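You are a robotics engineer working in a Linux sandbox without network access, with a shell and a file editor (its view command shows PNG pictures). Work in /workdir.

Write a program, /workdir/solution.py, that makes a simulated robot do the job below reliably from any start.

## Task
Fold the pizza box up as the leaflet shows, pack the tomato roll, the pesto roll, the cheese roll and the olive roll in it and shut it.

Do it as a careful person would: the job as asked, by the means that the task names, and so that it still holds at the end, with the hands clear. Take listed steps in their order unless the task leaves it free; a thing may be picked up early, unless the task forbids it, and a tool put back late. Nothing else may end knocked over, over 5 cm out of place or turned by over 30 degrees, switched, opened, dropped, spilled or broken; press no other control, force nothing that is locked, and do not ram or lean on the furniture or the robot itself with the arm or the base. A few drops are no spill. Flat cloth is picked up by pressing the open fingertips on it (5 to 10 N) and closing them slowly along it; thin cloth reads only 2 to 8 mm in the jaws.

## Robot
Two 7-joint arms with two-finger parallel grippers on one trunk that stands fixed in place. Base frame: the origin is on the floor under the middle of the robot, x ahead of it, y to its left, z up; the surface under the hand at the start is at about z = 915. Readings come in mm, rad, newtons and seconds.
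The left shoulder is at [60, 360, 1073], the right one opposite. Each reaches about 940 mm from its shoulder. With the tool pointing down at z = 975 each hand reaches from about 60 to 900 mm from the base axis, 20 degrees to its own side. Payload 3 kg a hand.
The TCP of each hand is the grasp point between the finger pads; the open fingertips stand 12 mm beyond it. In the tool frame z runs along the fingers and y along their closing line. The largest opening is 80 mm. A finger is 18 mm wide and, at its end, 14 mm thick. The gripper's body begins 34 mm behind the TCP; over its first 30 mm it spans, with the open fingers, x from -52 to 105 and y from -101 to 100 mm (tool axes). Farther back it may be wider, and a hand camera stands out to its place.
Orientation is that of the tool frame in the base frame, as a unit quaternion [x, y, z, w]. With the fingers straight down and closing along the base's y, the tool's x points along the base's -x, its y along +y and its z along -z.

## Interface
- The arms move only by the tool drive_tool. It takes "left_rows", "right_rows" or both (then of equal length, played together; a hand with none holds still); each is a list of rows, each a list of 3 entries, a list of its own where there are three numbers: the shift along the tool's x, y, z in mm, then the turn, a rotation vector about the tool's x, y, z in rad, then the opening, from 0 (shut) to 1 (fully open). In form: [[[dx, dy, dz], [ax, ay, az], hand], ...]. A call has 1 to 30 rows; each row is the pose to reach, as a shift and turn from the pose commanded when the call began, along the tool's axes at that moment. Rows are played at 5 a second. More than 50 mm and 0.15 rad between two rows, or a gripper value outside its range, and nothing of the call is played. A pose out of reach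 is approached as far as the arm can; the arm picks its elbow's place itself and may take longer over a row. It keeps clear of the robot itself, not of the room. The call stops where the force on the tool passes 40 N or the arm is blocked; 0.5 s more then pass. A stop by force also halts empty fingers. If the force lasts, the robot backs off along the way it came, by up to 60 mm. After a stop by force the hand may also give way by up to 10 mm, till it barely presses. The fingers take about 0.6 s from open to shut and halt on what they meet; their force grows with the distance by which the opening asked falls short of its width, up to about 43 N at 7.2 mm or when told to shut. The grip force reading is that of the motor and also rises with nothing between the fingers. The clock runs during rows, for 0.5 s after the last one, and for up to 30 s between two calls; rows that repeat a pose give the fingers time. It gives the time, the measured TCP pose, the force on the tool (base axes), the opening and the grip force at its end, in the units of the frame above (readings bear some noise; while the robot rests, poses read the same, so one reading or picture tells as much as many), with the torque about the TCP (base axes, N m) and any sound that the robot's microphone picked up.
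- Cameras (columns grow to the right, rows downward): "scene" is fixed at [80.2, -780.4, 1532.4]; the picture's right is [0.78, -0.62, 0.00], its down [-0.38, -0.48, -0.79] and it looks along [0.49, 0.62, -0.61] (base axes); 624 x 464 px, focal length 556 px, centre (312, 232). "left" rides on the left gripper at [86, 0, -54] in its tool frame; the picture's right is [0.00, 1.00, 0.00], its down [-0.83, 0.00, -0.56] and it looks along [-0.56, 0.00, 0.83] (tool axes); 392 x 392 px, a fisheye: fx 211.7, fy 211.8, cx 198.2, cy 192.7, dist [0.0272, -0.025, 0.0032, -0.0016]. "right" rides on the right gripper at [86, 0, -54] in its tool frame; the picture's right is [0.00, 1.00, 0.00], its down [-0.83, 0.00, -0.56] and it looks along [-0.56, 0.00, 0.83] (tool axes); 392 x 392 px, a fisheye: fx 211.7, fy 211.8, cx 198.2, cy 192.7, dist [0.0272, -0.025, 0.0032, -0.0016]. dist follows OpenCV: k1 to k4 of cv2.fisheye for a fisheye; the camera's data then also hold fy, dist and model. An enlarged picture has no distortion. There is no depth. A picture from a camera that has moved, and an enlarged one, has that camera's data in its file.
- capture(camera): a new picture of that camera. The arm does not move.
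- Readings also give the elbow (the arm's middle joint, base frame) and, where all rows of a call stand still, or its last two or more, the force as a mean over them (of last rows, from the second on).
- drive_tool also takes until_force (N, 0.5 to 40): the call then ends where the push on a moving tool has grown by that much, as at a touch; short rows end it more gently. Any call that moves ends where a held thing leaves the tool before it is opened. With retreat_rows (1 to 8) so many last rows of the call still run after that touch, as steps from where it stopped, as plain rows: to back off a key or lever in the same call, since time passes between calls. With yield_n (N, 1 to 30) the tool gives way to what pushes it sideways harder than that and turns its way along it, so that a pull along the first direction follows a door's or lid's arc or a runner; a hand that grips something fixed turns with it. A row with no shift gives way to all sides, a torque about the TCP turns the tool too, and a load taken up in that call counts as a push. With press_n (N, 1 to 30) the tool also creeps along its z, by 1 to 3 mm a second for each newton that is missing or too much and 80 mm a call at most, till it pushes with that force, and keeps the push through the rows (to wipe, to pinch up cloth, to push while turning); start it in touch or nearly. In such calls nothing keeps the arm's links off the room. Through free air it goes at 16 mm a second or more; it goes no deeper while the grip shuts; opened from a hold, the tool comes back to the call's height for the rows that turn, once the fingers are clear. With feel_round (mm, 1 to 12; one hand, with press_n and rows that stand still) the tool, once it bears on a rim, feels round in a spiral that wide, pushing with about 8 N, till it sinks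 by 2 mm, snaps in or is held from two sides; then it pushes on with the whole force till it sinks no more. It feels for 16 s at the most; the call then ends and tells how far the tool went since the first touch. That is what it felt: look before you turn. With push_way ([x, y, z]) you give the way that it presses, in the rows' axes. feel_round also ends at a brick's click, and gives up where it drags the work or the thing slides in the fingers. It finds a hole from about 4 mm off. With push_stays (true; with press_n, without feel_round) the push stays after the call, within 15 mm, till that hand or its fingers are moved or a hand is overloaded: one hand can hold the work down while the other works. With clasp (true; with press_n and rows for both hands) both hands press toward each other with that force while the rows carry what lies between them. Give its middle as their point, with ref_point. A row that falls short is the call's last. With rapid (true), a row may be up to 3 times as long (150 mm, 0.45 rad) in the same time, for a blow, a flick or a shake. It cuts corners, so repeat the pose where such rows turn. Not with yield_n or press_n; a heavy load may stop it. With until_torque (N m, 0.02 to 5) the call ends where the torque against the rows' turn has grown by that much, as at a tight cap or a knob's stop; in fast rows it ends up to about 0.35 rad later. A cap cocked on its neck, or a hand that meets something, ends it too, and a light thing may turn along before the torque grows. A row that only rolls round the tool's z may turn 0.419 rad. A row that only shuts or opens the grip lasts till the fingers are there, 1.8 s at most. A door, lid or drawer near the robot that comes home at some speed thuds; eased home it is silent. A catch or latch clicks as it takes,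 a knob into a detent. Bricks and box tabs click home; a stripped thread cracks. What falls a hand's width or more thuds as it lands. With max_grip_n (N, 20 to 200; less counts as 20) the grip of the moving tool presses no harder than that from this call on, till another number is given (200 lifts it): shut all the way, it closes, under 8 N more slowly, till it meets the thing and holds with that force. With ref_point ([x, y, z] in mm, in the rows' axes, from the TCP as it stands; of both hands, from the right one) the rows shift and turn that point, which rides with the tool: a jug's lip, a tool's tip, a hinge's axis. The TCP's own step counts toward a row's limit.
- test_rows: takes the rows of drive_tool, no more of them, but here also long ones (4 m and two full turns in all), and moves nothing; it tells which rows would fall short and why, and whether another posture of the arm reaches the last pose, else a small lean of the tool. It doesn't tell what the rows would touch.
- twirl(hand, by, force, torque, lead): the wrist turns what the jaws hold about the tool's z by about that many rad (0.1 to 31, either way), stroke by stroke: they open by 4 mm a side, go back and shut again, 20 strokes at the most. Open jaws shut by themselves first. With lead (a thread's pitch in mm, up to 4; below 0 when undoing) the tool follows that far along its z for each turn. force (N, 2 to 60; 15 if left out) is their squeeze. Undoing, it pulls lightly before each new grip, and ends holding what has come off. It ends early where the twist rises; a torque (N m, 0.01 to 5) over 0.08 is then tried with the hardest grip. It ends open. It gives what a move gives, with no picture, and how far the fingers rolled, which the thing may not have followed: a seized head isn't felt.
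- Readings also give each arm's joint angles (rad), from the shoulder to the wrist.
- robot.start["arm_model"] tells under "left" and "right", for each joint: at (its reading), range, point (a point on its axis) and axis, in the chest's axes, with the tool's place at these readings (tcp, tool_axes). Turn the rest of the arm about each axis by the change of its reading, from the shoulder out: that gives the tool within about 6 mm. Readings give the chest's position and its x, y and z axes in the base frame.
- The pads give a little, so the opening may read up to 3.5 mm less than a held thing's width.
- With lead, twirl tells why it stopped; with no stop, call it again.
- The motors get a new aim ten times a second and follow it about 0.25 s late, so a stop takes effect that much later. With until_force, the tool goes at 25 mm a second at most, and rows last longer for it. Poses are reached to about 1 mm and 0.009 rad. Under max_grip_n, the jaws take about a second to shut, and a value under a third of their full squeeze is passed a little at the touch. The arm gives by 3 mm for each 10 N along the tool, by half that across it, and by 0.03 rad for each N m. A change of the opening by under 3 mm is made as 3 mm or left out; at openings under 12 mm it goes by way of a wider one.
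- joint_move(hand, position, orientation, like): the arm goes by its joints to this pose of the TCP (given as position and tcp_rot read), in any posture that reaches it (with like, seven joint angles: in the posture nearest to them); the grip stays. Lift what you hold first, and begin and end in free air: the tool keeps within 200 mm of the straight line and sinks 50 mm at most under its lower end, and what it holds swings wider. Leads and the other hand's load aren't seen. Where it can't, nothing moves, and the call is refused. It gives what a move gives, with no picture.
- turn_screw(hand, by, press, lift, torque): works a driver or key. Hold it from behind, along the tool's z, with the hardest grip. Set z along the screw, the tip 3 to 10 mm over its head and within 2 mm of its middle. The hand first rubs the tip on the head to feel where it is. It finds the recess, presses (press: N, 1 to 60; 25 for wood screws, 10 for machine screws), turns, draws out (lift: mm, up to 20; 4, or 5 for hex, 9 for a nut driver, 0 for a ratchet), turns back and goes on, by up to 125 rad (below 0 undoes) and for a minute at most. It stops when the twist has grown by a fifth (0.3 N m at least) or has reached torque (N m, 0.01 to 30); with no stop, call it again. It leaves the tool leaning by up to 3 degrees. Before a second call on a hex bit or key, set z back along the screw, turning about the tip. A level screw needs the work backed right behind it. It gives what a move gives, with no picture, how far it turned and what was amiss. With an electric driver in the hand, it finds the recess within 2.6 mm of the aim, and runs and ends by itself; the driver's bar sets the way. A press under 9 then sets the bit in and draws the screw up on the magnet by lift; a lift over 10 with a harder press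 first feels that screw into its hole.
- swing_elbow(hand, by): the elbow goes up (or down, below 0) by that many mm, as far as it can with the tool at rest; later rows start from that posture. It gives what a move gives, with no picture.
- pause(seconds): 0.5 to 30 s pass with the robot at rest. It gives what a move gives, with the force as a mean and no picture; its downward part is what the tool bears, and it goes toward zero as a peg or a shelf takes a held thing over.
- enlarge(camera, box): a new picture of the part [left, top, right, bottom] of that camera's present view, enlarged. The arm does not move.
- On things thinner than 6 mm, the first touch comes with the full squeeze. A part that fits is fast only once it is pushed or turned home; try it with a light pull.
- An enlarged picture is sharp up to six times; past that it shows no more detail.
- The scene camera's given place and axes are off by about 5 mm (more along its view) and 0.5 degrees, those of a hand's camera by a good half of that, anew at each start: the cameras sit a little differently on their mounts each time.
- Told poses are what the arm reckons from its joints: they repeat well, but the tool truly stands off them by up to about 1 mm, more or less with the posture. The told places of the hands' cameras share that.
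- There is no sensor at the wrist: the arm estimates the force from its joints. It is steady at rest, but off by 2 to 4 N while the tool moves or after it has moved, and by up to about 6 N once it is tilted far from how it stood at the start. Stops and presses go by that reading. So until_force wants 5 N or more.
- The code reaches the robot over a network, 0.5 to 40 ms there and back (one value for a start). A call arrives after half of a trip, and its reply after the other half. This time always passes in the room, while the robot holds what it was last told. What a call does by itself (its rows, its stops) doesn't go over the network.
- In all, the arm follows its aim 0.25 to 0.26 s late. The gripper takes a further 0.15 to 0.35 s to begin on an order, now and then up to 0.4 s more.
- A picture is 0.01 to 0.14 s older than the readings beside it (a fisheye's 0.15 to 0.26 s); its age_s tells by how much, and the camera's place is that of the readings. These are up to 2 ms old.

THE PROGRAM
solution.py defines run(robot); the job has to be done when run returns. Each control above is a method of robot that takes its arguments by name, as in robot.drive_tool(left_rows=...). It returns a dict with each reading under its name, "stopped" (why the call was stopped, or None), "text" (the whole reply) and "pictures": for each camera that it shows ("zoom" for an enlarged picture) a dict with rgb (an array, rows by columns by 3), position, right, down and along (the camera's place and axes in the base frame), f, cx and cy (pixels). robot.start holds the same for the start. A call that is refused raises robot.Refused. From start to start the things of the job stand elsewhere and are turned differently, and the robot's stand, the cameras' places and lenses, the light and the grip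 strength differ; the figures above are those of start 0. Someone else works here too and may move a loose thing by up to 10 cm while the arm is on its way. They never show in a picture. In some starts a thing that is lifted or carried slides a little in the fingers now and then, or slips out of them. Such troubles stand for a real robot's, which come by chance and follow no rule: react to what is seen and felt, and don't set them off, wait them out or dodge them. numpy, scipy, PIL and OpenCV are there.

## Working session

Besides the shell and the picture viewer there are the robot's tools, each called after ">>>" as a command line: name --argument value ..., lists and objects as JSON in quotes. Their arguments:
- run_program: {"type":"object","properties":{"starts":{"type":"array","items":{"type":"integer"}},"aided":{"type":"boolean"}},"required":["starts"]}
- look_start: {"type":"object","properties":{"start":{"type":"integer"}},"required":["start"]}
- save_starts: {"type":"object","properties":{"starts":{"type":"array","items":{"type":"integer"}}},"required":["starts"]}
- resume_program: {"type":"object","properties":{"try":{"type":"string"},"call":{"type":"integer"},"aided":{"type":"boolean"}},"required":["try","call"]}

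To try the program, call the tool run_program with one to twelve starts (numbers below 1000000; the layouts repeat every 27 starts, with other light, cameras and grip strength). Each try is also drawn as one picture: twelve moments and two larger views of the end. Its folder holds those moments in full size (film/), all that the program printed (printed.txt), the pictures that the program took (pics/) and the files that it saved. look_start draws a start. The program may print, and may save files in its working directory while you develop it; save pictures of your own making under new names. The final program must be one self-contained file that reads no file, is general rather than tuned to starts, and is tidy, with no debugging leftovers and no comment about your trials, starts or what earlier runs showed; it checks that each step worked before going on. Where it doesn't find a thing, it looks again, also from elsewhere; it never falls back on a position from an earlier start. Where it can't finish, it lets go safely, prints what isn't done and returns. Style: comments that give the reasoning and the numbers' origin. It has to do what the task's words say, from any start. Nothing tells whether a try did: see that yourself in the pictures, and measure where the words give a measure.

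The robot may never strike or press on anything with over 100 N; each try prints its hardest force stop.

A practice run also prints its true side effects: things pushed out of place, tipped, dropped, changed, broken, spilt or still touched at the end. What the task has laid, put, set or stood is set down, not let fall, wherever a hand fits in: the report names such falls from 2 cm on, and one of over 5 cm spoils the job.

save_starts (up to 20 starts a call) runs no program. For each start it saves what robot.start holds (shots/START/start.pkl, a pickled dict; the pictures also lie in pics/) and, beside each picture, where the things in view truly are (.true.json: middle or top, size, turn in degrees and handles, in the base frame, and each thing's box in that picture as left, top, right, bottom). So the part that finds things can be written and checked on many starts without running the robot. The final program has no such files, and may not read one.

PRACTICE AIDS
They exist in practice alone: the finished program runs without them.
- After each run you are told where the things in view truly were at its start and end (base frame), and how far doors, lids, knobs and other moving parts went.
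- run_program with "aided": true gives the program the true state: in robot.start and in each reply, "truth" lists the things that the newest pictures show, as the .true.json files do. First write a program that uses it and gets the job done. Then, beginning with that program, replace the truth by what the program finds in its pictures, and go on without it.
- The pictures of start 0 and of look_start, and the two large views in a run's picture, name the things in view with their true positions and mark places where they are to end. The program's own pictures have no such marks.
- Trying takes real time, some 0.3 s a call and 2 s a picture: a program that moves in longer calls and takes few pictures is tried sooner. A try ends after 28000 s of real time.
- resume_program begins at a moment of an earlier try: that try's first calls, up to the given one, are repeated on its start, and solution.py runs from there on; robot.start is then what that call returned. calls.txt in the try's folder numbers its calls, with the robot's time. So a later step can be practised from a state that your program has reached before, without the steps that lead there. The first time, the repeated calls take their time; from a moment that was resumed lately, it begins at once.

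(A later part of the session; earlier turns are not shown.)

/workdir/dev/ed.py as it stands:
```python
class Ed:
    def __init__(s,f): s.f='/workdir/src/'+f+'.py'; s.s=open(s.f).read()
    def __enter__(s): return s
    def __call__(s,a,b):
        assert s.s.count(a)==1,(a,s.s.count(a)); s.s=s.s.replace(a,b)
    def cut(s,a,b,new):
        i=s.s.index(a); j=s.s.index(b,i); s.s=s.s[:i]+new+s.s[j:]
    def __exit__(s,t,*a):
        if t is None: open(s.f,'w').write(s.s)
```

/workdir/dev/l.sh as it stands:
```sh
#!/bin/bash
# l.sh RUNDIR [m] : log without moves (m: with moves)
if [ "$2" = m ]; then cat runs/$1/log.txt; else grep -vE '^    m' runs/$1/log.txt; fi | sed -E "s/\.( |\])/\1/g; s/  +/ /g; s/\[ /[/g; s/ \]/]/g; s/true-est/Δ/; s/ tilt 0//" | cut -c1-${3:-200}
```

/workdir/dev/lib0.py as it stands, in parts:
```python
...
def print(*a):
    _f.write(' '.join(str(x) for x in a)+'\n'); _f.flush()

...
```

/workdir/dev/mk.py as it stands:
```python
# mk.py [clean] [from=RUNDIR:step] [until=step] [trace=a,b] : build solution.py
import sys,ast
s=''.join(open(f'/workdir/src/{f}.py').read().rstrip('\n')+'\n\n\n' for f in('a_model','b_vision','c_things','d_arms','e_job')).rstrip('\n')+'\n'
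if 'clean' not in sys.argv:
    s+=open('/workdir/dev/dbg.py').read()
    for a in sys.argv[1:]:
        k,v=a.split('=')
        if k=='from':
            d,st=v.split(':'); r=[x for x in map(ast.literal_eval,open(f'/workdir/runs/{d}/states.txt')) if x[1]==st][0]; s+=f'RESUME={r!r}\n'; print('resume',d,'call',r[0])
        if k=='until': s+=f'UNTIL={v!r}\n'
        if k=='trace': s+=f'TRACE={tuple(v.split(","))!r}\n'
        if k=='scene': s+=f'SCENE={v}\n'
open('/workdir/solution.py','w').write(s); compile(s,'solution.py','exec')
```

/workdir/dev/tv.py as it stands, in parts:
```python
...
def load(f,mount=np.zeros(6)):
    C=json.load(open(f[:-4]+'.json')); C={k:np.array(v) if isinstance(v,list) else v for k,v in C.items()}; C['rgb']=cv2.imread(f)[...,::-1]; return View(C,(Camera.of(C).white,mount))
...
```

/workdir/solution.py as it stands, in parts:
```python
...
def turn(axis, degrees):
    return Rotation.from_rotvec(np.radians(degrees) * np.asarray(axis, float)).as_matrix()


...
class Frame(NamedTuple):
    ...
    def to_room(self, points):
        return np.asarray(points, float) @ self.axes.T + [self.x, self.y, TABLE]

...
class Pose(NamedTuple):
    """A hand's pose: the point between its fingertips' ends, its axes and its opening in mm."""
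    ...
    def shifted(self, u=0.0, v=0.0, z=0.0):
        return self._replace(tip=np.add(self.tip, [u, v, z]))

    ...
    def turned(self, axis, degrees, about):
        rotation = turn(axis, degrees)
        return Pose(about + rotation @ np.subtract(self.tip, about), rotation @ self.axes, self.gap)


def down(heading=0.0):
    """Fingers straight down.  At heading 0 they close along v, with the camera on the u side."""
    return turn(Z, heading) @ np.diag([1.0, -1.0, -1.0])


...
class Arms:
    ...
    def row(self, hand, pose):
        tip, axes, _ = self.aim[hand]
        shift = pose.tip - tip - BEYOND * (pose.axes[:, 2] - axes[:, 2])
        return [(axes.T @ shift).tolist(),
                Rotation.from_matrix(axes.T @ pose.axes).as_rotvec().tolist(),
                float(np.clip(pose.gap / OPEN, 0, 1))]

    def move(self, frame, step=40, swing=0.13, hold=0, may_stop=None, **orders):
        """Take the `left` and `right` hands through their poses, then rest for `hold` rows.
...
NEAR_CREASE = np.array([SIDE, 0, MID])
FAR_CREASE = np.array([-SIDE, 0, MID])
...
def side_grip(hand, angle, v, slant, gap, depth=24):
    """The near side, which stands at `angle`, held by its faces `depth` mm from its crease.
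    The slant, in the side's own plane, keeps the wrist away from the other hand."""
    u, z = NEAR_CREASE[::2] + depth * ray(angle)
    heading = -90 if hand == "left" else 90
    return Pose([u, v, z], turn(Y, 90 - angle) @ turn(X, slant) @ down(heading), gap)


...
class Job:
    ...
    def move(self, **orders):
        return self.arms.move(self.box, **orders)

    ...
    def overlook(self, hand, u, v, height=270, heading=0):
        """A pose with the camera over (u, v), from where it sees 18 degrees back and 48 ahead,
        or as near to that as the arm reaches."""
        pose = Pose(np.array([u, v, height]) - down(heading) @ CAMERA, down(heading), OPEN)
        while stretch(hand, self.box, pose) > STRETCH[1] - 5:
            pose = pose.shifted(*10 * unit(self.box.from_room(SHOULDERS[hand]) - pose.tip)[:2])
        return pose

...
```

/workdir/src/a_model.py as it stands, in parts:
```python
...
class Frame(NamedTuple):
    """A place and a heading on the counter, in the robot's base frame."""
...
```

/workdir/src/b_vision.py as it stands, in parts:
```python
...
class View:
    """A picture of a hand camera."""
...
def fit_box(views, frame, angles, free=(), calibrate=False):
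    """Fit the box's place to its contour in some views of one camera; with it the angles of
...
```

```bash
cd /workdir; echo S1; bash dev/l.sh 052_start1 m | sed -n '/== take_near/,$p' | cut -c1-190; echo S8; bash dev/l.sh 052_start8 m | cut -c1-170
```

```text
S1
== take_near_side call 39 t 57
 m40 look:731 t61 R [-55.9 349.1 204.1] e [0.1 -0.9 0.1] F [0.2 -0.7 1.9] w 79.8 g 0.1 
 room 1 [586.7 -643.2 915] counter [586.7 -241.4 180]
 m42 look:731 t63 L [24.6 -145.6 183.5] e [0.2 -0.3 -0.5] F [-0.8 -0.5 -0.4] w 80.1 g 0.1 
 #43 fit ok [666.6 -237.1 183.6] share 0.58 doubt 0.4 Δ u -3.3 v 1.1 yaw 0.4 | 
 m44 look:731 t67 L [34.2 -130 183.5] e [-0 0.3 -0.5] F [0.4 0.6 0.4] w 80.1 g 0.1 
 #45 fit ok [669.4 -234 183.7] share 0.70 doubt 0.5 Δ u -0.4 v 4.1 yaw 0.3 | 
 calib left [-1.5 -0.1 6.6 -0.2 0.1 0.1] share 0.98 Δ u 1.3 v 0.1 yaw 0.3
 room -1 [586.7 72.8 915] counter [586.7 -241.4 180]
 m46 take_near_side:891 t72 L [166.6 -63.9 2] e [0.1 1.1 0.5] F [-1.1 1.3 -0.3] w 28.3 g 0.0 
 m47 look:731 t75 R [-16.5 129.4 204.1] e [-0.5 -0.6 0.1] F [-0.5 -0.5 1.7] w 80.1 g 0.0 
 #48 fit ok [672.3 -239 183.2] share 0.98 doubt 0.4 Δ u 2.2 v -1.2 yaw 0.8 | 
 m49 take_near_side:896 t81 R [-100.4 94.8 15.3] e [-0.4 -0.2 0.3] F [-0.3 -0.2 2.8] w 0.0 g 24.6 
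 m50 take_near_side:897 t82 R [-100.1 94.7 6.1] e [-0.1 -0.3 0.1] F [-1 -0.7 4.2] w 0.0 g 23.8 
 m51 take_near_side:898 t83 R [-100.8 94.1 4.5] e [-0.8 -0.9 -1.5] F [3.5 4 18.1] w 0.0 g 24.1 
 m52 take_near_side:899 t85 L [110.4 -65.3 1.5] e [-0.1 -0.3 0] F [-0.1 1 0.3] w 28.3 g 0.1 
 m53 grasp:825 t87 L [110 -65 1.9] e [-0.5 0 0.4] F [-0.1 0.8 1.3] w 2.6 g 30.6 
 end Δ u 1.2 v -1.1 yaw 0.8
== start_far_side call 54 t 87
 m55 start_far_side:910 t92 L [40.1 -65.9 153.2] e [-0.1 -0.9 0.8] F [0.9 -2.2 -2.8] w 2.6 g 31.1 
 m56 start_far_side:911 t95 L [110.1 -65.7 6.8] e [0.1 -0.7 0.3] F [0.1 -0.2 1.5] w 2.6 g 31.2 
 m57 start_far_side:912 t98 R [-39.9 104.9 156.5] e [0.1 -5.1 -13.5] F [-1 0.3 1.4] w 80.1 g 0.1 
 m58 look:731 t101 R [-60.8 115.5 150.3] e [0 -5.1 -13.7] F [-1.1 0.4 1.5] w 80.1 g 0.1 
 #59 fit ok [675.1 -237.1 183.3] share 0.92 doubt 0.6 {('side', -1): 8} Δ u 2.1 v -0.2 yaw 0.7 | Fwing=12 Nside=11
 gauge ('side', -1) 8.823529411764707 true None
 end Fwing=12 Nside=11 Δ u 2.1 v -0.2 yaw 0.7
== fold_far_side call 60 t 101
 m61 slide_to:819 t102 L [108.6 -62.5 6.2] e [-4.2 0.9 -0.3] F [-2.9 1.4 -0.4] w 2.6 g 31.0 ['left hand out of reach, approached as far as the arm can: row 2 (row 2: joint 6 at its end (1 is
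FAILED fold_far_side Trouble('a pose was out of reach') ['fold_far_side:919', 'g:1334', 'slide_to:819', '_move:1349', 'move:711', 'move:527']
 scene Fwing=12 Fside=10 Nside=11 Δ u -2.8 v -2.1 yaw 2.0
 left Fwing=12 Nside=11 Δ u -2.8 v -2.1 yaw 2.0
 right Fwing=12 Nside=11 Δ u -2.8 v -2.1 yaw 2.0
S8
== survey call 0 t 0
 #0 fit ok [721.9 -332.4 195.1] share 0.71 doubt 0.5 | 
 m1 look:731 t3 R [-14.5 44.4 214.1] e [0.2 -0.5 0.1] F [-0 -2.4 1.1] w 79.9 g 0.0 
 #2 fit BAD [719.8 -343.4 195.1] share 0.37 doubt 0.6 Δ u -9.3 v -3.1 yaw -0.1 | 
 m3 look:731 t4 R [-35 42.2 253.9] e [0.1 -0.1 -0.1] F [-0.6 0.3 0.7] w 79.9 g 0.1 
 #4 fit BAD [723.6 -344.4 194.1] share 0.47 doubt 0.9 Δ u -5.9 v -5.1 yaw 0.9 | 
 m5 look:731 t6 R [45.9 45 233.5] e [0.6 0.1 -0.5] F [-2.4 -1.6 -0.5] w 79.9 g 0.1 
 #6 fit BAD [721.1 -343 195.1] share 0.44 doubt 0.7 Δ u -8.0 v -3.1 yaw -0.1 | 
FAILED survey Trouble("the box doesn't show in the shape and place that it should have") ['survey:786', 'g:1334', 'calibrate:765', 'locate:756']
 scene Δ u -4.4 v 7.0 yaw -0.1
 left Δ u -4.4 v 7.0 yaw -0.1
 right Δ u -4.4 v 7.0 yaw -0.1
```

```bash
cd /workdir && echo S6; bash dev/l.sh 052_start6 | cut -c1-100 | grep -vE "^ end|gauge" ; bash dev/l.sh 052_start6 m | tail -7 | cut -c1-250; echo S7; bash dev/l.sh 052_start7 | grep -vE "^ end" | cut -c1-100 | grep -vE "^==" ;  bash dev/l.sh 052_start7 m | sed -n '/== pack/,$p' | cut -c1-190
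```

```text
S6
== survey call 0 t 0
 #0 fit ok [537.6 -224.6 175.7] share 0.99 doubt 0.4 | 
 #2 fit ok [537.1 -225.7 175.8] share 1.00 doubt 0.4 Δ u 3.3 v -2.5 yaw 0.2 | 
 #4 fit ok [538.5 -221.3 175.6] share 0.99 doubt 0.4 Δ u 4.4 v 2.0 yaw 0.4 | 
 #6 fit ok [538.7 -224.2 175.7] share 0.98 doubt 0.4 Δ u 4.8 v -0.9 yaw 0.3 | 
 calib right [1.6 -0.4 -2.3 0.1 0.2 -0.5] share 0.99 Δ u 1.1 v 0.3 yaw -0.3
== bring_to_edge call 11 t 13
 #13 fit ok [534.7 -223.2 176.3] share 0.99 doubt 0.3 Δ u 0.8 v -0.1 yaw -0.3 | 
 #20 fit ok [410.2 -221.5 178.9] share 0.98 doubt 0.3 Δ u 0.2 v -0.5 yaw -0.9 | 
 #27 fit ok [361 -221 179.5] share 0.97 doubt 0.3 Δ u 1.0 v -1.0 yaw -0.5 | 
== take_near_side call 28 t 38
 room 1 [290.5 -699.1 915] counter [282.2 -223.7 181]
 #32 fit ok [363.2 -218.3 179.2] share 0.69 doubt 0.5 Δ u 3.2 v 1.7 yaw -0.2 | 
 #34 fit ok [358.3 -216.2 179.1] share 0.61 doubt 0.4 Δ u -1.8 v 3.8 yaw -0.1 | 
 calib left [-0.6 -0.9 6.9 -0.1 0.1 0.1] share 0.98 Δ u 1.8 v 0.2 yaw -0.1
 room -1 [276.9 81.7 915] counter [282.2 -223.7 181]
 #37 fit ok [360.3 -220.5 179.5] share 0.95 doubt 0.4 Δ u 0.3 v -0.5 yaw -0.5 | 
== start_far_side call 43 t 66
 #48 fit ok [361.8 -221.9 179.5] share 0.95 doubt 0.6 {('side', -1): 8} Δ u 1.8 v -1.9 yaw -0.5 | Fw
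== fold_far_side call 49 t 80
 slid to [358.7 -224.1 181] depth 77.0
 #56 fit ok [362.5 -221.6 179.4] share 0.88 doubt 0.5 {('side', -1): 83} Δ u 2.5 v -0.6 yaw -0.4 | F
== fold_far_ears call 57 t 102
 #67 fit ok [363.1 -221.5 179.3] share 0.94 doubt 0.4 Δ u 3.1 v -1.5 yaw -0.3 | Fbe=71 Ffe=70 Fside=
== fold_near_side call 68 t 128
 slid to [522.2 -221.3 181] depth 240.0
 #75 fit ok [523.7 -219.7 181.6] share 0.87 doubt 0.4 Δ u 1.7 v -0.8 yaw -0.6 tilt 1 | Fbe=71 Ffe=69
 #81 fit ok [522.8 -219.1 181.7] share 0.88 doubt 0.5 Δ u 0.8 v -0.1 yaw -0.7 tilt 1 | Fbe=71 Ffe=69
== fold_last_ear call 82 t 155
 #86 fit ok [528.8 -218.5 180.2] share 0.83 doubt 0.7 {('side', 1): 57} Δ u 1.8 v 0.5 yaw -0.2 | Fbe
 #95 fit ok [528.6 -218.2 180.2] share 0.79 doubt 0.4 Δ u 0.6 v 0.8 yaw -0.2 tilt 1 | Fbe=71 Ffe=69 
 #101 fit ok [529.3 -218.7 180.3] share 0.72 doubt 0.5 Δ u 1.3 v 0.2 yaw -0.3 tilt 1 | Fbe=71 Ffe=69
== start_front_wall call 102 t 192
 #123 fit ok [531.1 -216 180.2] share 0.76 doubt 0.4 {'front': 24} Δ u 2.1 v -0.0 yaw -0.2 tilt 1 | 
== roll_over call 124 t 229
 slid to [492.1 -213.2 181] depth 210.0
 #127 fit ok [492 -213.3 181.3] share 0.79 doubt 0.5 {'front': 23} Δ u 2.0 v -0.4 yaw -0.3 tilt 1 | 
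== seat_tabs call 149 t 265
== hold_front_wall call 155 t 272
== pinch_back_ears call 161 t 278
 slid to [382.1 -217.5 181] depth 100.0
 #164 fit ok [381.5 -216.8 182.4] share 0.69 doubt 0.4 Δ u -1.4 v 0.2 yaw -1.4 | front=90 inner=98 F
FAILED pinch_back_ears Trouble('a pose was out of reach') ['pinch_back_ears:1093', 'pinch_back_ear:1
 scene front=90 inner=98 Ffe=90 Nbe=68 Nfe=90 Nside=89 top=82 Δ u -1.4 v 0.2 yaw -1.4
 left front=90 inner=98 Fbe=70 Nbe=68 Nfe=90 Nside=89 top=82 Δ u -1.4 v 0.2 yaw -1.4
 right front=90 inner=98 Fbe=70 Nbe=68 Nfe=90 Nside=89 top=82 Δ u -1.4 v 0.2 yaw -1.4
 m163 look:731 t283 R [-15 157.2 184] e [-0.5 0.2 0] F [0.3 0.2 -1.5] w 79.8 g 0.1 
 #164 fit ok [381.5 -216.8 182.4] share 0.69 doubt 0.4 Δ u -1.4 v 0.2 yaw -1.4 | front=90 inner=98 Fbe=70 Ffe=90 Fside=89 Nbe=68 Nfe=90 Nside=89 top=82
 m165 pinch_back_ear:1080 t286 R [73.7 122.1 40.5] e [-0.3 0.1 28.5] F [-0.8 -0.4 -0.4] w 45.6 g 0.0 ["right hand out of reach, approached as far as the arm can: row 9 (row 9: the arm would meet the r
FAILED pinch_back_ears Trouble('a pose was out of reach') ['pinch_back_ears:1093', 'pinch_back_ear:1080', '_move:1349', 'move:711', 'move:527']
 scene front=90 inner=98 Ffe=90 Nbe=68 Nfe=90 Nside=89 top=82 Δ u -1.4 v 0.2 yaw -1.4
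 left front=90 inner=98 Fbe=70 Nbe=68 Nfe=90 Nside=89 top=82 Δ u -1.4 v 0.2 yaw -1.4
 right front=90 inner=98 Fbe=70 Nbe=68 Nfe=90 Nside=89 top=82 Δ u -1.4 v 0.2 yaw -1.4
S7
 #0 fit ok [715.8 -89.6 150.4] share 0.98 doubt 0.5 | 
 #2 fit ok [714.8 -88.8 150.5] share 0.83 doubt 0.7 Δ u 0.7 v -1.7 yaw -0.5 | 
 #4 fit ok [717.1 -87.2 150.5] share 0.86 doubt 0.5 Δ u 1.9 v 0.9 yaw -0.5 | 
 #6 fit ok [714.9 -89.7 150.4] share 0.96 doubt 0.5 Δ u 1.3 v -2.4 yaw -0.4 | 
 calib right [1.6 -2.5 1.3 -0.1 -0.1 0] share 0.95 Δ u 0.3 v -0.3 yaw -0.3
 #11 fit ok [715 -87.5 150.4] share 0.97 doubt 0.4 Δ u 0.3 v -0.4 yaw -0.4 | 
 #18 fit ok [766.1 -95.6 178.1] share 0.97 doubt 0.4 Δ u 1.2 v -0.6 yaw -0.1 | 
 #25 fit ok [634 -84.3 180] share 0.97 doubt 0.4 Δ u 1.0 v -1.3 yaw -0.0 | 
 #32 fit ok [611.6 -79.3 180.2] share 0.97 doubt 0.4 Δ u 0.6 v -0.3 yaw -0.2 | 
 room 1 [535.1 -548.3 915] counter [535.1 -87.4 180]
 #37 fit ok [611.2 -78.7 180.4] share 0.94 doubt 0.4 Δ u 0.2 v 0.3 yaw -0.4 | 
 #39 fit ok [610.8 -76.1 180.4] share 0.98 doubt 0.4 Δ u -0.2 v 2.9 yaw -0.4 | 
 calib left [-0.9 -0.4 0.6 -0.4 0.4 0.1] share 0.99 Δ u 1.7 v 1.6 yaw -0.4
 room -1 [535.1 125.6 915] counter [535.1 -87.4 180]
 #42 fit ok [611.5 -79.2 180.2] share 0.97 doubt 0.4 Δ u 0.5 v -0.2 yaw -0.2 | 
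 #53 fit ok [615.5 -77.8 180.3] share 0.86 doubt 0.6 {('side', -1): 7} Δ u 1.5 v -0.8 yaw -0.3 | Fwi
 gauge ('side', -1) 8.823529411764707 true 10.3
 slid to [611.6 -88.4 180] depth 76.0
 #62 fit ok [612 -88.5 179.8] share 0.90 doubt 0.5 {('side', -1): 83} Δ u 3.0 v -0.5 yaw 0.2 | Fbe=-
 gauge ('side', -1) 77.91666666666666 true 77.1
 #73 fit ok [612.4 -88 179.7] share 0.91 doubt 0.5 Δ u 3.4 v 0.1 yaw 0.3 | Fbe=70 Ffe=71 Fside=75 Ns
 gauge ('ear', -1, -1) 71.35135135135135 true 70.8
 gauge ('ear', -1, 1) 68.37837837837837 true 70.5
 slid to [625.1 -88.4 180] depth 90.0
 #81 fit ok [626.1 -88.9 179.9] share 0.92 doubt 0.4 Δ u 2.1 v -0.9 yaw 0.1 tilt 1 | Fbe=70 Ffe=71 N
 #87 fit ok [625.1 -89.5 180] share 0.88 doubt 0.4 Δ u 1.1 v -1.5 yaw 0.0 tilt 1 | Fbe=70 Ffe=70 Nbe
 gauge ('ear', 1, 1) 71.35135135135135 true 69.1
 #92 fit ok [629.8 -87 179.4] share 0.91 doubt 0.7 {('side', 1): 57} Δ u 0.8 v 2.0 yaw -0.4 | Fbe=70
 #101 fit ok [630.9 -86.6 179.2] share 0.80 doubt 0.4 Δ u 0.9 v 1.4 yaw -0.2 tilt 1 | Fbe=70 Ffe=70 
 #107 fit ok [630.9 -86.7 179.3] share 0.80 doubt 0.4 Δ u -0.1 v 1.3 yaw -0.3 tilt 1 | Fbe=70 Ffe=70
 gauge ('ear', 1, -1) 71.35135135135135 true 67.5
 gauge ('ear', -1, -1) 71.35135135135135 true 70.3
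 #129 fit ok [633.1 -84.8 179.4] share 0.76 doubt 0.4 {'front': 24} Δ u 1.1 v 1.2 yaw -0.4 | front=2
 slid to [625.1 -88 180] depth 90.0
 #132 fit ok [633.5 -84.7 179.4] share 0.79 doubt 0.4 {'front': 24} Δ u 1.5 v 0.3 yaw -0.4 | front=2
 slid to [605.1 -68.3 180] depth 70.0
 #167 fit ok [606 -67.8 180] share 0.73 doubt 0.4 Δ u 1.0 v 0.2 yaw 0.0 | front=90 inner=99 Fbe=70 F
 #179 fit ok [605.6 -67.5 180] share 0.72 doubt 0.4 Δ u 0.6 v 0.5 yaw -0.0 | front=90 inner=99 Fbe=8
 gauge ('ear', 1, 1) 88.82352941176471 true 87.3
 gauge ('ear', -1, 1) 88.82352941176471 true 84.5
 #188 fit ok [605.7 -68.5 180] share 0.73 doubt 0.4 {'back': 32} Δ u 0.7 v -0.5 yaw 0.0 | front=90 i
 slid to [625.1 -68.3 180] depth 90.0
 #192 fit ok [623.8 -67.6 180.7] share 0.66 doubt 0.4 Δ u -1.2 v -0.6 yaw -0.7 | front=90 inner=99 F
 #205 fit ok [625.2 -68.3 180] share 0.73 doubt 0.5 Δ u 0.2 v -0.3 yaw -0.0 | front=90 inner=99 Ffe=
 gauge ('wing', -1) 88.0 true 88.7
 slid to [625.1 -68.3 180] depth 90.0
 #218 fit ok [624.5 -67.8 180.4] share 0.67 doubt 0.6 Δ u -0.5 v 0.2 yaw -0.4 | front=90 inner=99 Ff
 gauge ('wing', 1) 88.0 true None
 slid to [625.1 -68.3 180] depth 90.0
 #231 fit ok [625.1 -66.3 180.2] share 0.60 doubt 0.6 Δ u 0.1 v 1.7 yaw -0.2 | front=90 inner=99 Ffe
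 gauge flap 55.0 true None
 #239 fit ok [621.4 -67 180.9] share 0.67 doubt 0.6 {'back': 35} Δ u -2.6 v 1.0 yaw -0.9 | front=90 
 slid to [625.1 -69.7 180] depth 90.0
 #244 fit ok [621.9 -67.2 180.8] share 0.73 doubt 0.5 {'back': 35} Δ u -2.1 v 0.8 yaw -0.8 | front=9
FAILED pack Trouble('stopped in row 4 (left hand): the force on the tool passed its limit at 40 N (t
 scene front=90 inner=98 flap=56 top=81 Δ u -2.1 v 0.8 yaw -0.8
 left front=90 inner=98 flap=56 Nwing=91 top=81 Δ u -2.1 v 0.8 yaw -0.8
 right inner=98 flap=56 Nwing=91 top=81 Δ u -2.1 v 0.8 yaw -0.8
== pack call 246 t 454
 m247 look:731 t456 L [-52.5 -291.7 213.1] e [0.6 0.6 -0.9] F [0.5 -0.8 -0.5] w 80.0 g 0.0 
 m249 pack_roll:1220 t459 L [-47.6 -328.3 159.1] e [-0 0.9 -0.9] F [-0.4 -0.8 -0.1] w 64.0 g 0.0 
 m250 look:731 t460 L [-47.6 -329 78.9] e [-0.1 0.2 -1.1] F [0.7 -0.5 1.3] w 64.0 g 0.0 
 m252 pack_roll:1227 t462 L [-48.9 -326 21.6] e [-1.4 2.2 10.6] F [0.5 -1.3 -0.5] w 64.0 g 0.4 STOP stopped in row 4 (left hand): the force on the tool passed its limit at 40 N (the readings
FAILED pack Trouble('stopped in row 4 (left hand): the force on the tool passed its limit at 40 N (the readings are from after the stop); the commanded pose is now the measured one') ['pack:
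 scene front=90 inner=98 flap=56 top=81 Δ u -2.1 v 0.8 yaw -0.8
 left front=90 inner=98 flap=56 Nwing=91 top=81 Δ u -2.1 v 0.8 yaw -0.8
 right inner=98 flap=56 Nwing=91 top=81 Δ u -2.1 v 0.8 yaw -0.8
```

```bash
cd /workdir && cat dev/sheet.py | head -20; ls runs/052_start7/pics/*left.png | tail -8; grep -h "m165" runs/052_start6/log.txt | cut -c100-700;  grep -h "m61 " runs/052_start1/log.txt | cut -c100-700; python3 - <<'E'
from PIL import Image
import glob
fs=sorted(glob.glob('/workdir/runs/052_start7/pics/*left.png'))
ims=[Image.open(f) for f in [fs[0]]+fs[-4:]]
print([fs[0]]+fs[-4:])
W=Image.new('RGB',(392*len(ims),392))
for i,m in enumerate(ims): W.paste(m,(392*i,0))
W.save('/workdir/pics/s.png')
E
```

```text
import sys,glob
from PIL import Image,ImageDraw
# usage: sheet.py run [cols] [w] [pattern/ids...]
run=sorted(glob.glob(f'/workdir/runs/{int(sys.argv[1]):03d}_*'))[0]
cols=int(sys.argv[2]); w=int(sys.argv[3]); sel=sys.argv[4:]
fs=[f for f in sorted(glob.glob(run+'/pics/*.png')) if not f.split('/')[-1].startswith('000')]
if sel and sel[0]=='film': fs=sorted(glob.glob(run+'/film/*.png')); sel=sel[1:]
if sel:
    if sel[0].isdigit(): fs=[f for f in fs if int(f.split('/')[-1].split('_')[0]) in map(int,sel)]
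    else: fs=[f for f in fs if sel[0] in f.split('/')[-1]]
ims=[Image.open(f).convert('RGB') for f in fs]
h=max(int(w*i.height/i.width) for i in ims) if all(i.width==i.height for i in ims) else int(w*464/624)
W=Image.new('RGB',(w*cols,h*((len(ims)+cols-1)//cols)))
for k,(i,f) in enumerate(zip(ims,fs)):
    s=min(w/i.width,h/i.height); i=i.resize((int(i.width*s),int(i.height*s)),Image.LANCZOS); ImageDraw.Draw(i).text((3,3),f.split('/')[-1][:-4],fill=(255,255,0)); W.paste(i,((k%cols)*w,(k//cols)*h))
W.save('/workdir/pics/s.png'); print(W.size,len(ims))
runs/052_start7/pics/113_left.png
runs/052_start7/pics/124_left.png
runs/052_start7/pics/131_left.png
runs/052_start7/pics/156_left.png
runs/052_start7/pics/159_left.png
runs/052_start7/pics/283_left.png
runs/052_start7/pics/286_left.png
runs/052_start7/pics/289_left.png
6 g 0.0  ["right hand out of reach, approached as far as the arm can: row 9 (row 9: the arm would meet the robot's body; short by 6.0 mm and 0.0 rad)"]
 ['left hand out of reach, approached as far as the arm can: row 2 (row 2: joint 6 at its end (1 is at the shoulder); short by 4.0 mm and 0.035 rad)']
['/workdir/runs/052_start7/pics/000_left.png', '/workdir/runs/052_start7/pics/159_left.png', '/workdir/runs/052_start7/pics/283_left.png', '/workdir/runs/052_start7/pics/286_left.png', '/workdir/runs/052_start7/pics/289_left.png']
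```

View /workdir/pics/s.png

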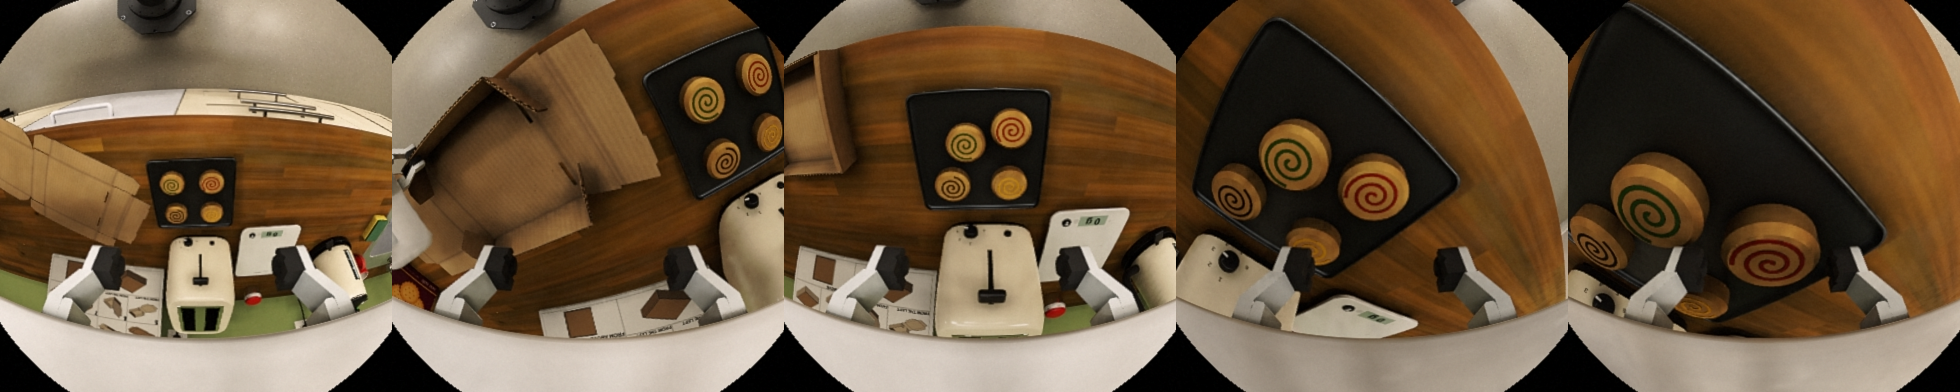

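```bash
cd /workdir && cat dev/tv.py; python3 - <<'E'
exec(open('/workdir/dev/ed.py').read())
with Ed('b_vision') as e:
    e("MOUNT_ERROR = np.array([2, 2, 2, 0.25, 0.25, 0.25])    # mm and degrees, from the task","MOUNT_ERROR = np.array([3, 3, 5, 0.3, 0.3, 0.3])    # mm and degrees, from the task")
exec(open('/workdir/dev/tv.py').read())
import pickle,time
def pk2(d,n):
    p=pickle.load(open(f'/workdir/runs/{d}/v{n}.pkl','rb')); return View(p['lens'],(p['white'],p['mount'])),Frame(*p['frame']),p
for d,ns in (('052_start8',(0,2,4,6)),('052_start6',(32,34)),('052_start1',(43,45))):
    vs=[]
    for n in ns:
        v,f,p=pk2(d,n); t=time.time(); r=fit_box([v],f,{},calibrate=True); vs.append(v)
        print(d,n,np.round(r.frame,1),r.mount.round(1),round(r.share,2),round(r.doubt,1),round(time.time()-t,2))
    r=fit_box(vs,r.frame,{},calibrate=True); print('  all',np.round(r.frame,1),r.mount.round(1),round(r.share,2),round(r.doubt,1), p['T'].get('pizza box',{}).get('centre'))
E
python3 - <<'E'
import json
XE={0:435,1:585,2:585,3:385,4:435,5:535,6:285,7:535,8:585,9:535,10:485,11:385,12:535,13:585}
for n in XE:
    T={}
    for c in('scene','left','right'):
        for t in json.load(open(f'/workdir/shots/{n}/pics/000_{c}.true.json'))['things']: T[t['name']]=t
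    R=[T[k+' roll']['centre'] for k in('tomato','pesto','cheese','olive')]
    yt=T['toaster browning dial']['centre'][1]+30 if 'toaster browning dial' in T else None
    print(n,XE[n],'box',T['pizza box']['centre'][:2],'yt',yt,'roll depth',sorted(int(r[0]-XE[n]) for r in R),'y',sorted(int(r[1]) for r in R))
E
```

```text
import sys,glob,json,time,pickle
exec(open('src/a_model.py').read()+open('src/b_vision.py').read()+open('src/c_things.py').read())
np.set_printoptions(precision=2,suppress=True,linewidth=200)
def load(f,mount=np.zeros(6)):
    C=json.load(open(f[:-4]+'.json')); C={k:np.array(v) if isinstance(v,list) else v for k,v in C.items()}; C['rgb']=cv2.imread(f)[...,::-1]; return View(C,(Camera.of(C).white,mount))
def draw(v,fit,k=2):
    im=cv2.resize(v.rgb[...,::-1].astype('u1'),None,fx=k,fy=k,interpolation=cv2.INTER_CUBIC); v=View(v.lens,(v.white,fit.mount)); c=Contour(v,fit.frame,fit.angles,3); P,_,N=rim_points(fit.angles)
    for p in v.project(fit.frame.to_room(P)): cv2.circle(im,tuple(((p+.5)*k-.5).round().astype(int).tolist()),0,(255,200,0),-1)
    for p,ok in zip(c.edge,c.clear): cv2.circle(im,tuple(((p+.5)*k-.5).round().astype(int).tolist()),1,(0,255,0) if ok else (0,0,255),-1)
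    return im[:260*k]
def truth(n):
    return [t for c in('scene','left','right') for t in json.load(open(f'shots/{n}/pics/000_{c}.true.json'))['things'] if t['name']=='pizza box'][0]
def pk(run,n):
    d=pickle.load(open(f'runs/{run}/v{n}.pkl','rb')); return View(d['lens'],(d['white'],d['mount'])),Frame(*d['frame']),d['angles'],d
052_start8 0 [ 727.2 -336.   195.2] [ 0.1 -0.4 13.2 -0.3  0.1  0.1] 0.95 4.0 0.19
052_start8 2 [ 724.8 -336.1  195.1] [-0.1 -0.4 10.6  0.1  0.2  0.1] 0.98 3.6 0.16
052_start8 4 [ 724.5 -337.3  195.2] [-0.1 -0.4 10.1  0.1  0.1  0. ] 0.99 3.6 0.15
052_start8 6 [ 725.1 -336.5  195.1] [-0.1 -0.4 10.5 -0.1  0.1  0.1] 0.97 3.6 0.16
  all [ 725.1 -329.2  194.9] [ 7.3  0.1 10.8  0.   0.   0.3] 0.98 3.2 [728.0, -338.0, 916.0]
052_start6 32 [ 361.5 -217.9  179.1] [-0.  -0.4  6.8  0.   0.3  0.1] 0.98 3.7 0.17
052_start6 34 [ 361.8 -220.2  179.2] [-0.  -0.5  7.2 -0.  -0.  -0. ] 1.0 3.6 0.15
  all [ 361.8 -219.8  179.1] [-0.7 -1.   6.9 -0.1  0.1  0.1] 0.98 0.7 [360.0, -220.0, 916.0]
052_start1 43 [ 668.4 -235.4  183.7] [-0.  -0.5  4.9  0.1  0.5  0.1] 0.98 3.8 0.2
052_start1 45 [ 671.5 -237.   183.8] [-0.  -0.5  6.  -0.2 -0.1 -0. ] 0.96 3.8 0.16
  all [ 671.3 -237.8  183.7] [-1.5 -0.2  6.6 -0.2  0.1  0.1] 0.98 0.8 [670.0, -238.0, 916.0]
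0 435 box [628.0, -220.0] yt None roll depth [115, 118, 199, 202] y [64, 67, 147, 151]
1 585 box [725.0, -241.0] yt 140.0 roll depth [97, 105, 181, 189] y [122, 130, 206, 213]
2 585 box [720.0, -190.0] yt None roll depth [98, 100, 182, 184] y [127, 129, 211, 213]
3 385 box [621.0, -218.0] yt 90.0 roll depth [70, 99, 149, 178] y [81, 110, 160, 189]
4 435 box [625.0, -111.0] yt 190.0 roll depth [108, 109, 192, 193] y [179, 180, 263, 264]
5 535 box [701.0, -186.0] yt None roll depth [104, 105, 188, 189] y [146, 146, 230, 230]
6 285 box [534.0, -223.0] yt None roll depth [83, 83, 167, 167] y [130, 131, 214, 215]
7 535 box [715.0, -87.0] yt None roll depth [131, 135, 215, 219] y [179, 183, 263, 267]
8 585 box [728.0, -338.0] yt 40.0 roll depth [76, 83, 160, 167] y [-30, -23, 54, 61]
9 535 box [701.0, -257.0] yt 40.0 roll depth [83, 100, 165, 183] y [17, 35, 99, 117]
10 485 box [630.0, -208.0] yt None roll depth [120, 130, 204, 213] y [119, 128, 202, 212]
11 385 box [604.0, -180.0] yt None roll depth [121, 148, 200, 228] y [199, 227, 279, 306]
12 535 box [674.0, -289.0] yt None roll depth [125, 129, 209, 213] y [23, 27, 107, 111]
13 585 box [720.0, -223.0] yt None roll depth [77, 81, 161, 164] y [108, 112, 192, 196]
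```

```bash
cd /workdir && python3 dev/mk.py clean && cat >> solution.py <<'E'

import re
def run(robot):
    job = Job(robot); A = job.arms
    job.box = Frame(560, -200, 180)
    job.move(left=[job.overlook("left", 70, -90, 250, 15)], right=[job.overlook("right", 30, 350)])
    f = open('log.txt', 'w')
    for xe in 285, 385, 485, 535, 585:
        for y in -70, -130, -190, -250, -300, -345:
            out = []
            for slant in 0, 8, 16, 24, 32:
                job.box = Frame(xe + 76, y, 180)
                grip = side_grip("left", 0, -65, slant, 28)
                lifted = lambda a, s: grip.turned(-Y, s - a, NEAR_CREASE).turned(-Y, a, FAR_CREASE)
                Lp = [job.overlook("left", 20, -170, 250, -70), Pose([180, -200, 200], side_grip("left", 45, 0, slant, 0).axes, 28), grip.shifted(56), grip.shifted(56),
                      grip, lifted(25, 25), lifted(50, 50), lifted(20, 20), lifted(0, 12), lifted(0, 12)] + [lifted(0, a) for a in (26, 40, 66, 100, 80)]
                press = Pose([-100, 95, 6], turn(X, -18) @ down(180), 0)
                Rp = [job.overlook("right", 30, 350)] * 3 + [Pose([-40, 110, 150], down(90), 0)] + [press] * 5 + [Pose([-40, 110, 170], down(90), 0)] + [job.overlook("right", 30, 260, 230)] * 5
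                room = lambda p: Pose(job.box.to_room(p.tip), job.box.axes @ p.axes, p.gap)
                try:
                    r = robot.test_rows(left_rows=[A.row("left", room(p)) for p in Lp], right_rows=[A.row("right", room(p)) for p in Rp])
                    t = r['text']
                except robot.Refused as e: t = 'REF ' + str(e)
                f.write(repr((xe, y, slant, t)) + '\n'); f.flush()
                if xe == 285 and y == -70 and slant == 0: print({k: v for k, v in r.items() if k != 'pictures'})
E
```

```text
(no output)
```

>>> run_program --starts '[0]' --aided true

```text
start 0: the program ran to its end; ended at 4 s after 151 calls; force stops 0; side effects: none; picture: runs/053_start0/film.png
truly, at the start (base frame, mm): pizza box middle [628.0, -220.0, 916.0], turned 174.0 degrees; tomato roll middle [637.0, 67.0, 929.0], turned -88.0 degrees; pizza box inside top [627.0, -221.0, 918.0], turned 174.0 degrees; pesto roll middle [634.0, 151.0, 929.0], turned -18.0 degrees; cheese roll middle [553.0, 64.0, 929.0], turned 52.0 degrees; olive roll middle [550.0, 147.0, 929.0], turned 122.0 degrees; pizza box right back ear middle [505.0, -322.0, 916.0], turned to 0.0 degrees (shut 90.0, open 0.0); pizza box right side middle [518.0, -207.0, 916.0], turned to 0.0 degrees (shut 90.0, open 0.0); pizza box back wall middle [615.0, -335.0, 916.0], turned to -0.0 degrees (shut 90.0, open 0.0); pizza box right lid wing middle [502.0, -437.0, 916.0], turned to 0.0 degrees (shut 90.0, open 0.0); pizza box lid middle [603.0, -444.0, 916.0], turned to 0.0 degrees (shut 90.0, open 0.0); pizza box right front ear middle [531.0, -91.0, 916.0], turned to -0.0 degrees (shut 90.0, open 0.0); pizza box left back ear middle [725.0, -346.0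, 916.0], turned to 0.0 degrees (shut 90.0, open 0.0); pizza box front wall middle [640.0, -104.0, 916.0], turned to -0.0 degrees (shut 90.0, open 0.0); pizza box left side middle [738.0, -232.0, 916.0], turned to 0.0 degrees (shut 90.0, open 0.0); kitchen scale tare button middle [726.0, 277.0, 934.0], slid to -0.0 (shut 0.0, open 2.0)
truly, at the end (base frame, mm): pizza box middle [628.0, -220.0, 916.0], turned 174.0 degrees; tomato roll middle [637.0, 67.0, 929.0], turned -88.0 degrees; pizza box inside top [627.0, -221.0, 918.0], turned 174.0 degrees; pesto roll middle [634.0, 151.0, 929.0], turned -18.0 degrees; cheese roll middle [553.0, 64.0, 929.0], turned 52.0 degrees; olive roll middle [550.0, 147.0, 929.0], turned 122.0 degrees; cracker box flap middle [608.0, -660.0, 1125.0], turned to -0.0 degrees (shut 0.0, open 190.0); cracker box middle [608.0, -665.0, 1020.0], turned 180.0 degrees; pizza box right front ear middle [531.0, -91.0, 916.0], turned to -0.0 degrees (shut 90.0, open 0.0); pizza box front wall middle [640.0, -104.0, 916.0], turned to -0.0 degrees (shut 90.0, open 0.0); pizza box wall top middle [643.0, -77.0, 916.0], turned to -0.0 degrees (shut 90.0, open 0.0); pizza box inner wall middle [646.0, -50.0, 916.0], turned to 0.0 degrees (shut 90.0, open 0.0); pizza box lid flap middle [591.0, -550.0, 916.0], turned to 0.0 degrees (shut 90.0, open 0.0); pizza box right side middle [518.0, -207.0, 916.0], turned to 0.0 degrees (shut 90.0, open 0.0); pizza box lid middle [603.0, -444.0, 916.0], turned to 0.0 degrees (shut 90.0, open 0.0); pizza box left lid wing middle [702.0, -459.0, 916.0], turned to 0.0 degrees (shut 90.0, open 0.0)
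truly, parts that move: pizza box right back ear turns from 90 (shut) to 0 (open) degrees: 0 at the start, 0 to 0 on the way, 0 at the end; pizza box right side turns from 90 (shut) to 0 (open) degrees: 0 at the start, 0 to 0 on the way, 0 at the end; pizza box back wall turns from 90 (shut) to 0 (open) degrees: -0 at the start, -0 to -0 on the way, -0 at the end; pizza box right lid wing turns from 90 (shut) to 0 (open) degrees: 0 at the start, 0 to 0 on the way, 0 at the end; pizza box lid turns from 90 (shut) to 0 (open) degrees: 0 at the start, 0 to 0 on the way, 0 at the end; pizza box right front ear turns from 90 (shut) to 0 (open) degrees: -0 at the start, -0 to -0 on the way, -0 at the end; pizza box left back ear turns from 90 (shut) to 0 (open) degrees: 0 at the start, 0 to 0 on the way, 0 at the end; pizza box front wall turns from 90 (shut) to 0 (open) degrees: -0 at the start, -0 to -0 on the way, -0 at the end
': 'pizza box inside', 'top': [627.0, -221.0, 918.0], 'size': [146.0, 146.0], 'yaw': 174.0}, {'name': 'pesto roll', 'centre': [634.0, 151.0, 929.0], 'size': [52.0, 52.0, 20.0], 'yaw': -18.0, 'tilt': 0, 'foot_top_z': [919.0, 939.0]}, {'name': 'cheese roll', 'centre': [553.0, 64.0, 929.0], 'size': [52.0, 52.0, 20.0], 'yaw': 52.0, 'tilt': 0, 'foot_top_z': [919.0, 939.0]}, {'name': 'olive roll', 'centre': [550.0, 147.0, 929.0], 'size': [52.0, 52.0, 20.0], 'yaw': 122.0, 'tilt': 0, 'foot_top_z': [919.0, 939.0]}, {'name': 'cracker box flap', 'centre': [608.0, -660.0, 1125.0], 'handles': [[608.0, -632.0, 1127.0]], 'moves': 'turns', 'axis': [1.0, 0.0, 0.0], 'pivot': [608.0, -697.0, 1127.0], 'now': -0.0, 'shut_open': [0.0, 190.0]}, {'name': 'cracker box', 'centre': [608.0, -665.0, 1020.0], 'size': [150.0, 64.0, 211.0], 'yaw': 180.0, 'tilt': 0, 'foot_top_z': [915.0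, 1126.0]}, {'name': 'pizza box right front ear', 'centre': [531.0, -91.0, 916.0], 'handles': [[537.0, -68.0, 916.0]], 'moves': 'turns', 'axis': [0.99, -0.11, 0.0], 'pivot': [527.0, -120.0, 916.0], 'now': -0.0, 'shut_open': [90.0, 0.0]}, {'name': 'pizza box front wall', 'centre': [640.0, -104.0, 916.0], 'moves': 'turns', 'axis': [0.99, -0.11, 0.0], 'pivot': [638.0, -128.0, 916.0], 'now': -0.0, 'shut_open': [90.0, 0.0]}, {'name': 'pizza box wall top', 'centre': [643.0, -77.0, 916.0], 'moves': 'turns', 'axis': [0.99, -0.11, 0.0], 'pivot': [643.0, -81.0, 916.0], 'now': -0.0, 'shut_open': [90.0, 0.0]}, {'name': 'pizza box inner wall', 'centre': [646.0, -50.0, 916.0], 'handles': [[648.0, -35.0, 916.0]], 'moves': 'turns', 'axis': [0.99, -0.11, 0.0], 'pivot': [644.0, -74.0, 916.0], 'now': 0.0, 'shut_open': [90.0, 0.0]}, {'name': 'pizza box lid flap', 'centre': [591.0, -550.0, 916.0], 'handles': [[590.0, -562.0, 916.0]], 'moves': 'turns', 'axis': [-0.99, 0.11, 0.0], 'pivot': [593.0, -530.0, 916.0], 'now': 0.0, 'shut_open': [90.0, 0.0]}, {'name': 'pizza box right side', 'centre': [518.0, -207.0, 916.0], 'moves': 'turns', 'axis': [0.11, 0.99, 0.0], 'pivot': [542.0, -210.0, 916.0], 'now': 0.0, 'shut_open': [90.0, 0.0]}, {'name': 'pizza box lid', 'centre': [603.0, -444.0, 916.0], 'moves': 'turns', 'axis': [-0.99, 0.11, 0.0], 'pivot': [612.0, -358.0, 916.0], 'now': 0.0, 'shut_open': [90.0, 0.0]}, {'name': 'pizza box left lid wing', 'centre': [702.0, -459.0, 916.0], 'handles': [[714.0, -471.0, 916.0]], 'moves': 'turns', 'axis': [-0.11, -0.99, 0.0], 'pivot': [684.0, -454.0, 916.0], 'now': 0.0, 'shut_open': [90.0, 0.0]}]}
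```

```bash
cd /workdir; python3 - <<'E'
import ast,collections
R=[ast.literal_eval(l) for l in open('/workdir/runs/053_start0/log.txt')]
c=collections.Counter(r[3][:40] for r in R); print(c.most_common(6))
for r in R[:40:9]: print(r)
E
```

```text
[('every row is in reach', 109), ('left hand would fall short: row 3, 4, 5,', 8), ('left hand would fall short: row 6, 7, 8,', 7), ('left hand would fall short: row 2, 3, 4,', 5), ('left hand would fall short: row 14, 15 (', 4), ('left hand would fall short: row 5, 6, 7,', 3)]
(285, -70, 0, 'every row is in reach')
(285, -130, 32, 'left hand would fall short: row 2, 3, 4, 5, 6, 7, 9, 10, 11 (row 2: joint 4 at its end (1 is at the shoulder); short by 15.0 mm and 0.07 rad; another posture of the arm reaches the last pose)')
(285, -250, 24, "left hand would fall short: row 6, 7, 8, 9, 10, 11, 12, 13, 14, 15 (row 6: the arm would meet the robot's body; short by 90.0 mm and 0.506 rad; another posture of the arm reaches the last pose)")
(285, -345, 16, 'left hand would fall short: row 3, 4, 5, 6, 7, 8 (row 3: the arm would meet the other arm; short by 179.0 mm and 0.663 rad; another posture of the arm reaches the last pose)')
(385, -130, 8, 'every row is in reach')
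```

```bash
cd /workdir && cat > dev/grid.py <<'E'
import ast,re,sys,itertools
R=[ast.literal_eval(l) for l in open(f'/workdir/runs/{sys.argv[1]}/log.txt')]
def sh(t):
    if t.startswith('every'): return 'ok'
    o=[]
    for m in re.finditer(r'(left|right) hand would fall short: row [\d, ]+\(row (\d+): ([^;]*); short by ([\d.]+)',t):
        w=m[3]; w='body' if 'body' in w else 'arm' if 'other arm' in w else 'j'+w[6] if w.startswith('joint') else w[:8]
        o.append(f'{m[1][0].upper()}{m[2]}{w}:{float(m[4]):.0f}')
    return ','.join(o) or t[:20]
for k,g in itertools.groupby(R,key=lambda r:r[:2]): print(k,' '.join(f'{sh(r[3]):13}' for r in g))
E
python3 dev/grid.py 053_start0
```

```text
(285, -70) ok            ok            L3j1:213      L2j2:19       L2j2:58      
(285, -130) ok            ok            ok            ok            L2j4:15      
(285, -190) ok            ok            ok            ok            ok           
(285, -250) L12arm:9      ok            ok            L6body:90     L5body:30    
(285, -300) L3arm:130,R10arm:171 L3body:74     L12arm:5      ok            ok           
(285, -345) L3arm:208,R10arm:150 L3arm:194     L3arm:179     L3arm:153     ok           
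(385, -70) ok            ok            L2j2:5        L2j2:16       L2j2:26      
(385, -130) L6body:90     ok            ok            L6body:89     ok           
(385, -190) ok            ok            L5body:20     ok            L6body:90    
(385, -250) ok            ok            ok            ok            ok           
(385, -300) L3arm:131     L6arm:35      ok            ok            ok           
(385, -345) L3arm:171,R10arm:6 L3arm:147     L6arm:44      ok            L14j6:15     
(485, -70) L5body:28     ok            ok            ok            L14j5:8      
(485, -130) ok            ok            ok            ok            ok           
(485, -190) ok            ok            ok            ok            ok           
(485, -250) ok            ok            ok            ok            ok           
(485, -300) L3arm:100     ok            ok            ok            ok           
(485, -345) L3arm:143     L3arm:113     ok            ok            ok           
(535, -70) ok            ok            ok            ok            L6j5:57      
(535, -130) ok            ok            ok            ok            L14j5:12     
(535, -190) ok            ok            ok            ok            ok           
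(535, -250) ok            ok            ok            ok            ok           
(535, -300) ok            ok            ok            ok            L7j3:7       
(535, -345) L14the arm :4 ok            ok            ok            ok           
(585, -70) ok            ok            ok            ok            L3j5:106     
(585, -130) ok            ok            ok            ok            L6j5:56      
(585, -190) ok            ok            ok            ok            ok           
(585, -250) ok            ok            ok            ok            ok           
(585, -300) L14the arm :3 ok            ok            ok            ok           
(585, -345) L14the arm :11 L14the arm :6 ok            ok            ok           
```

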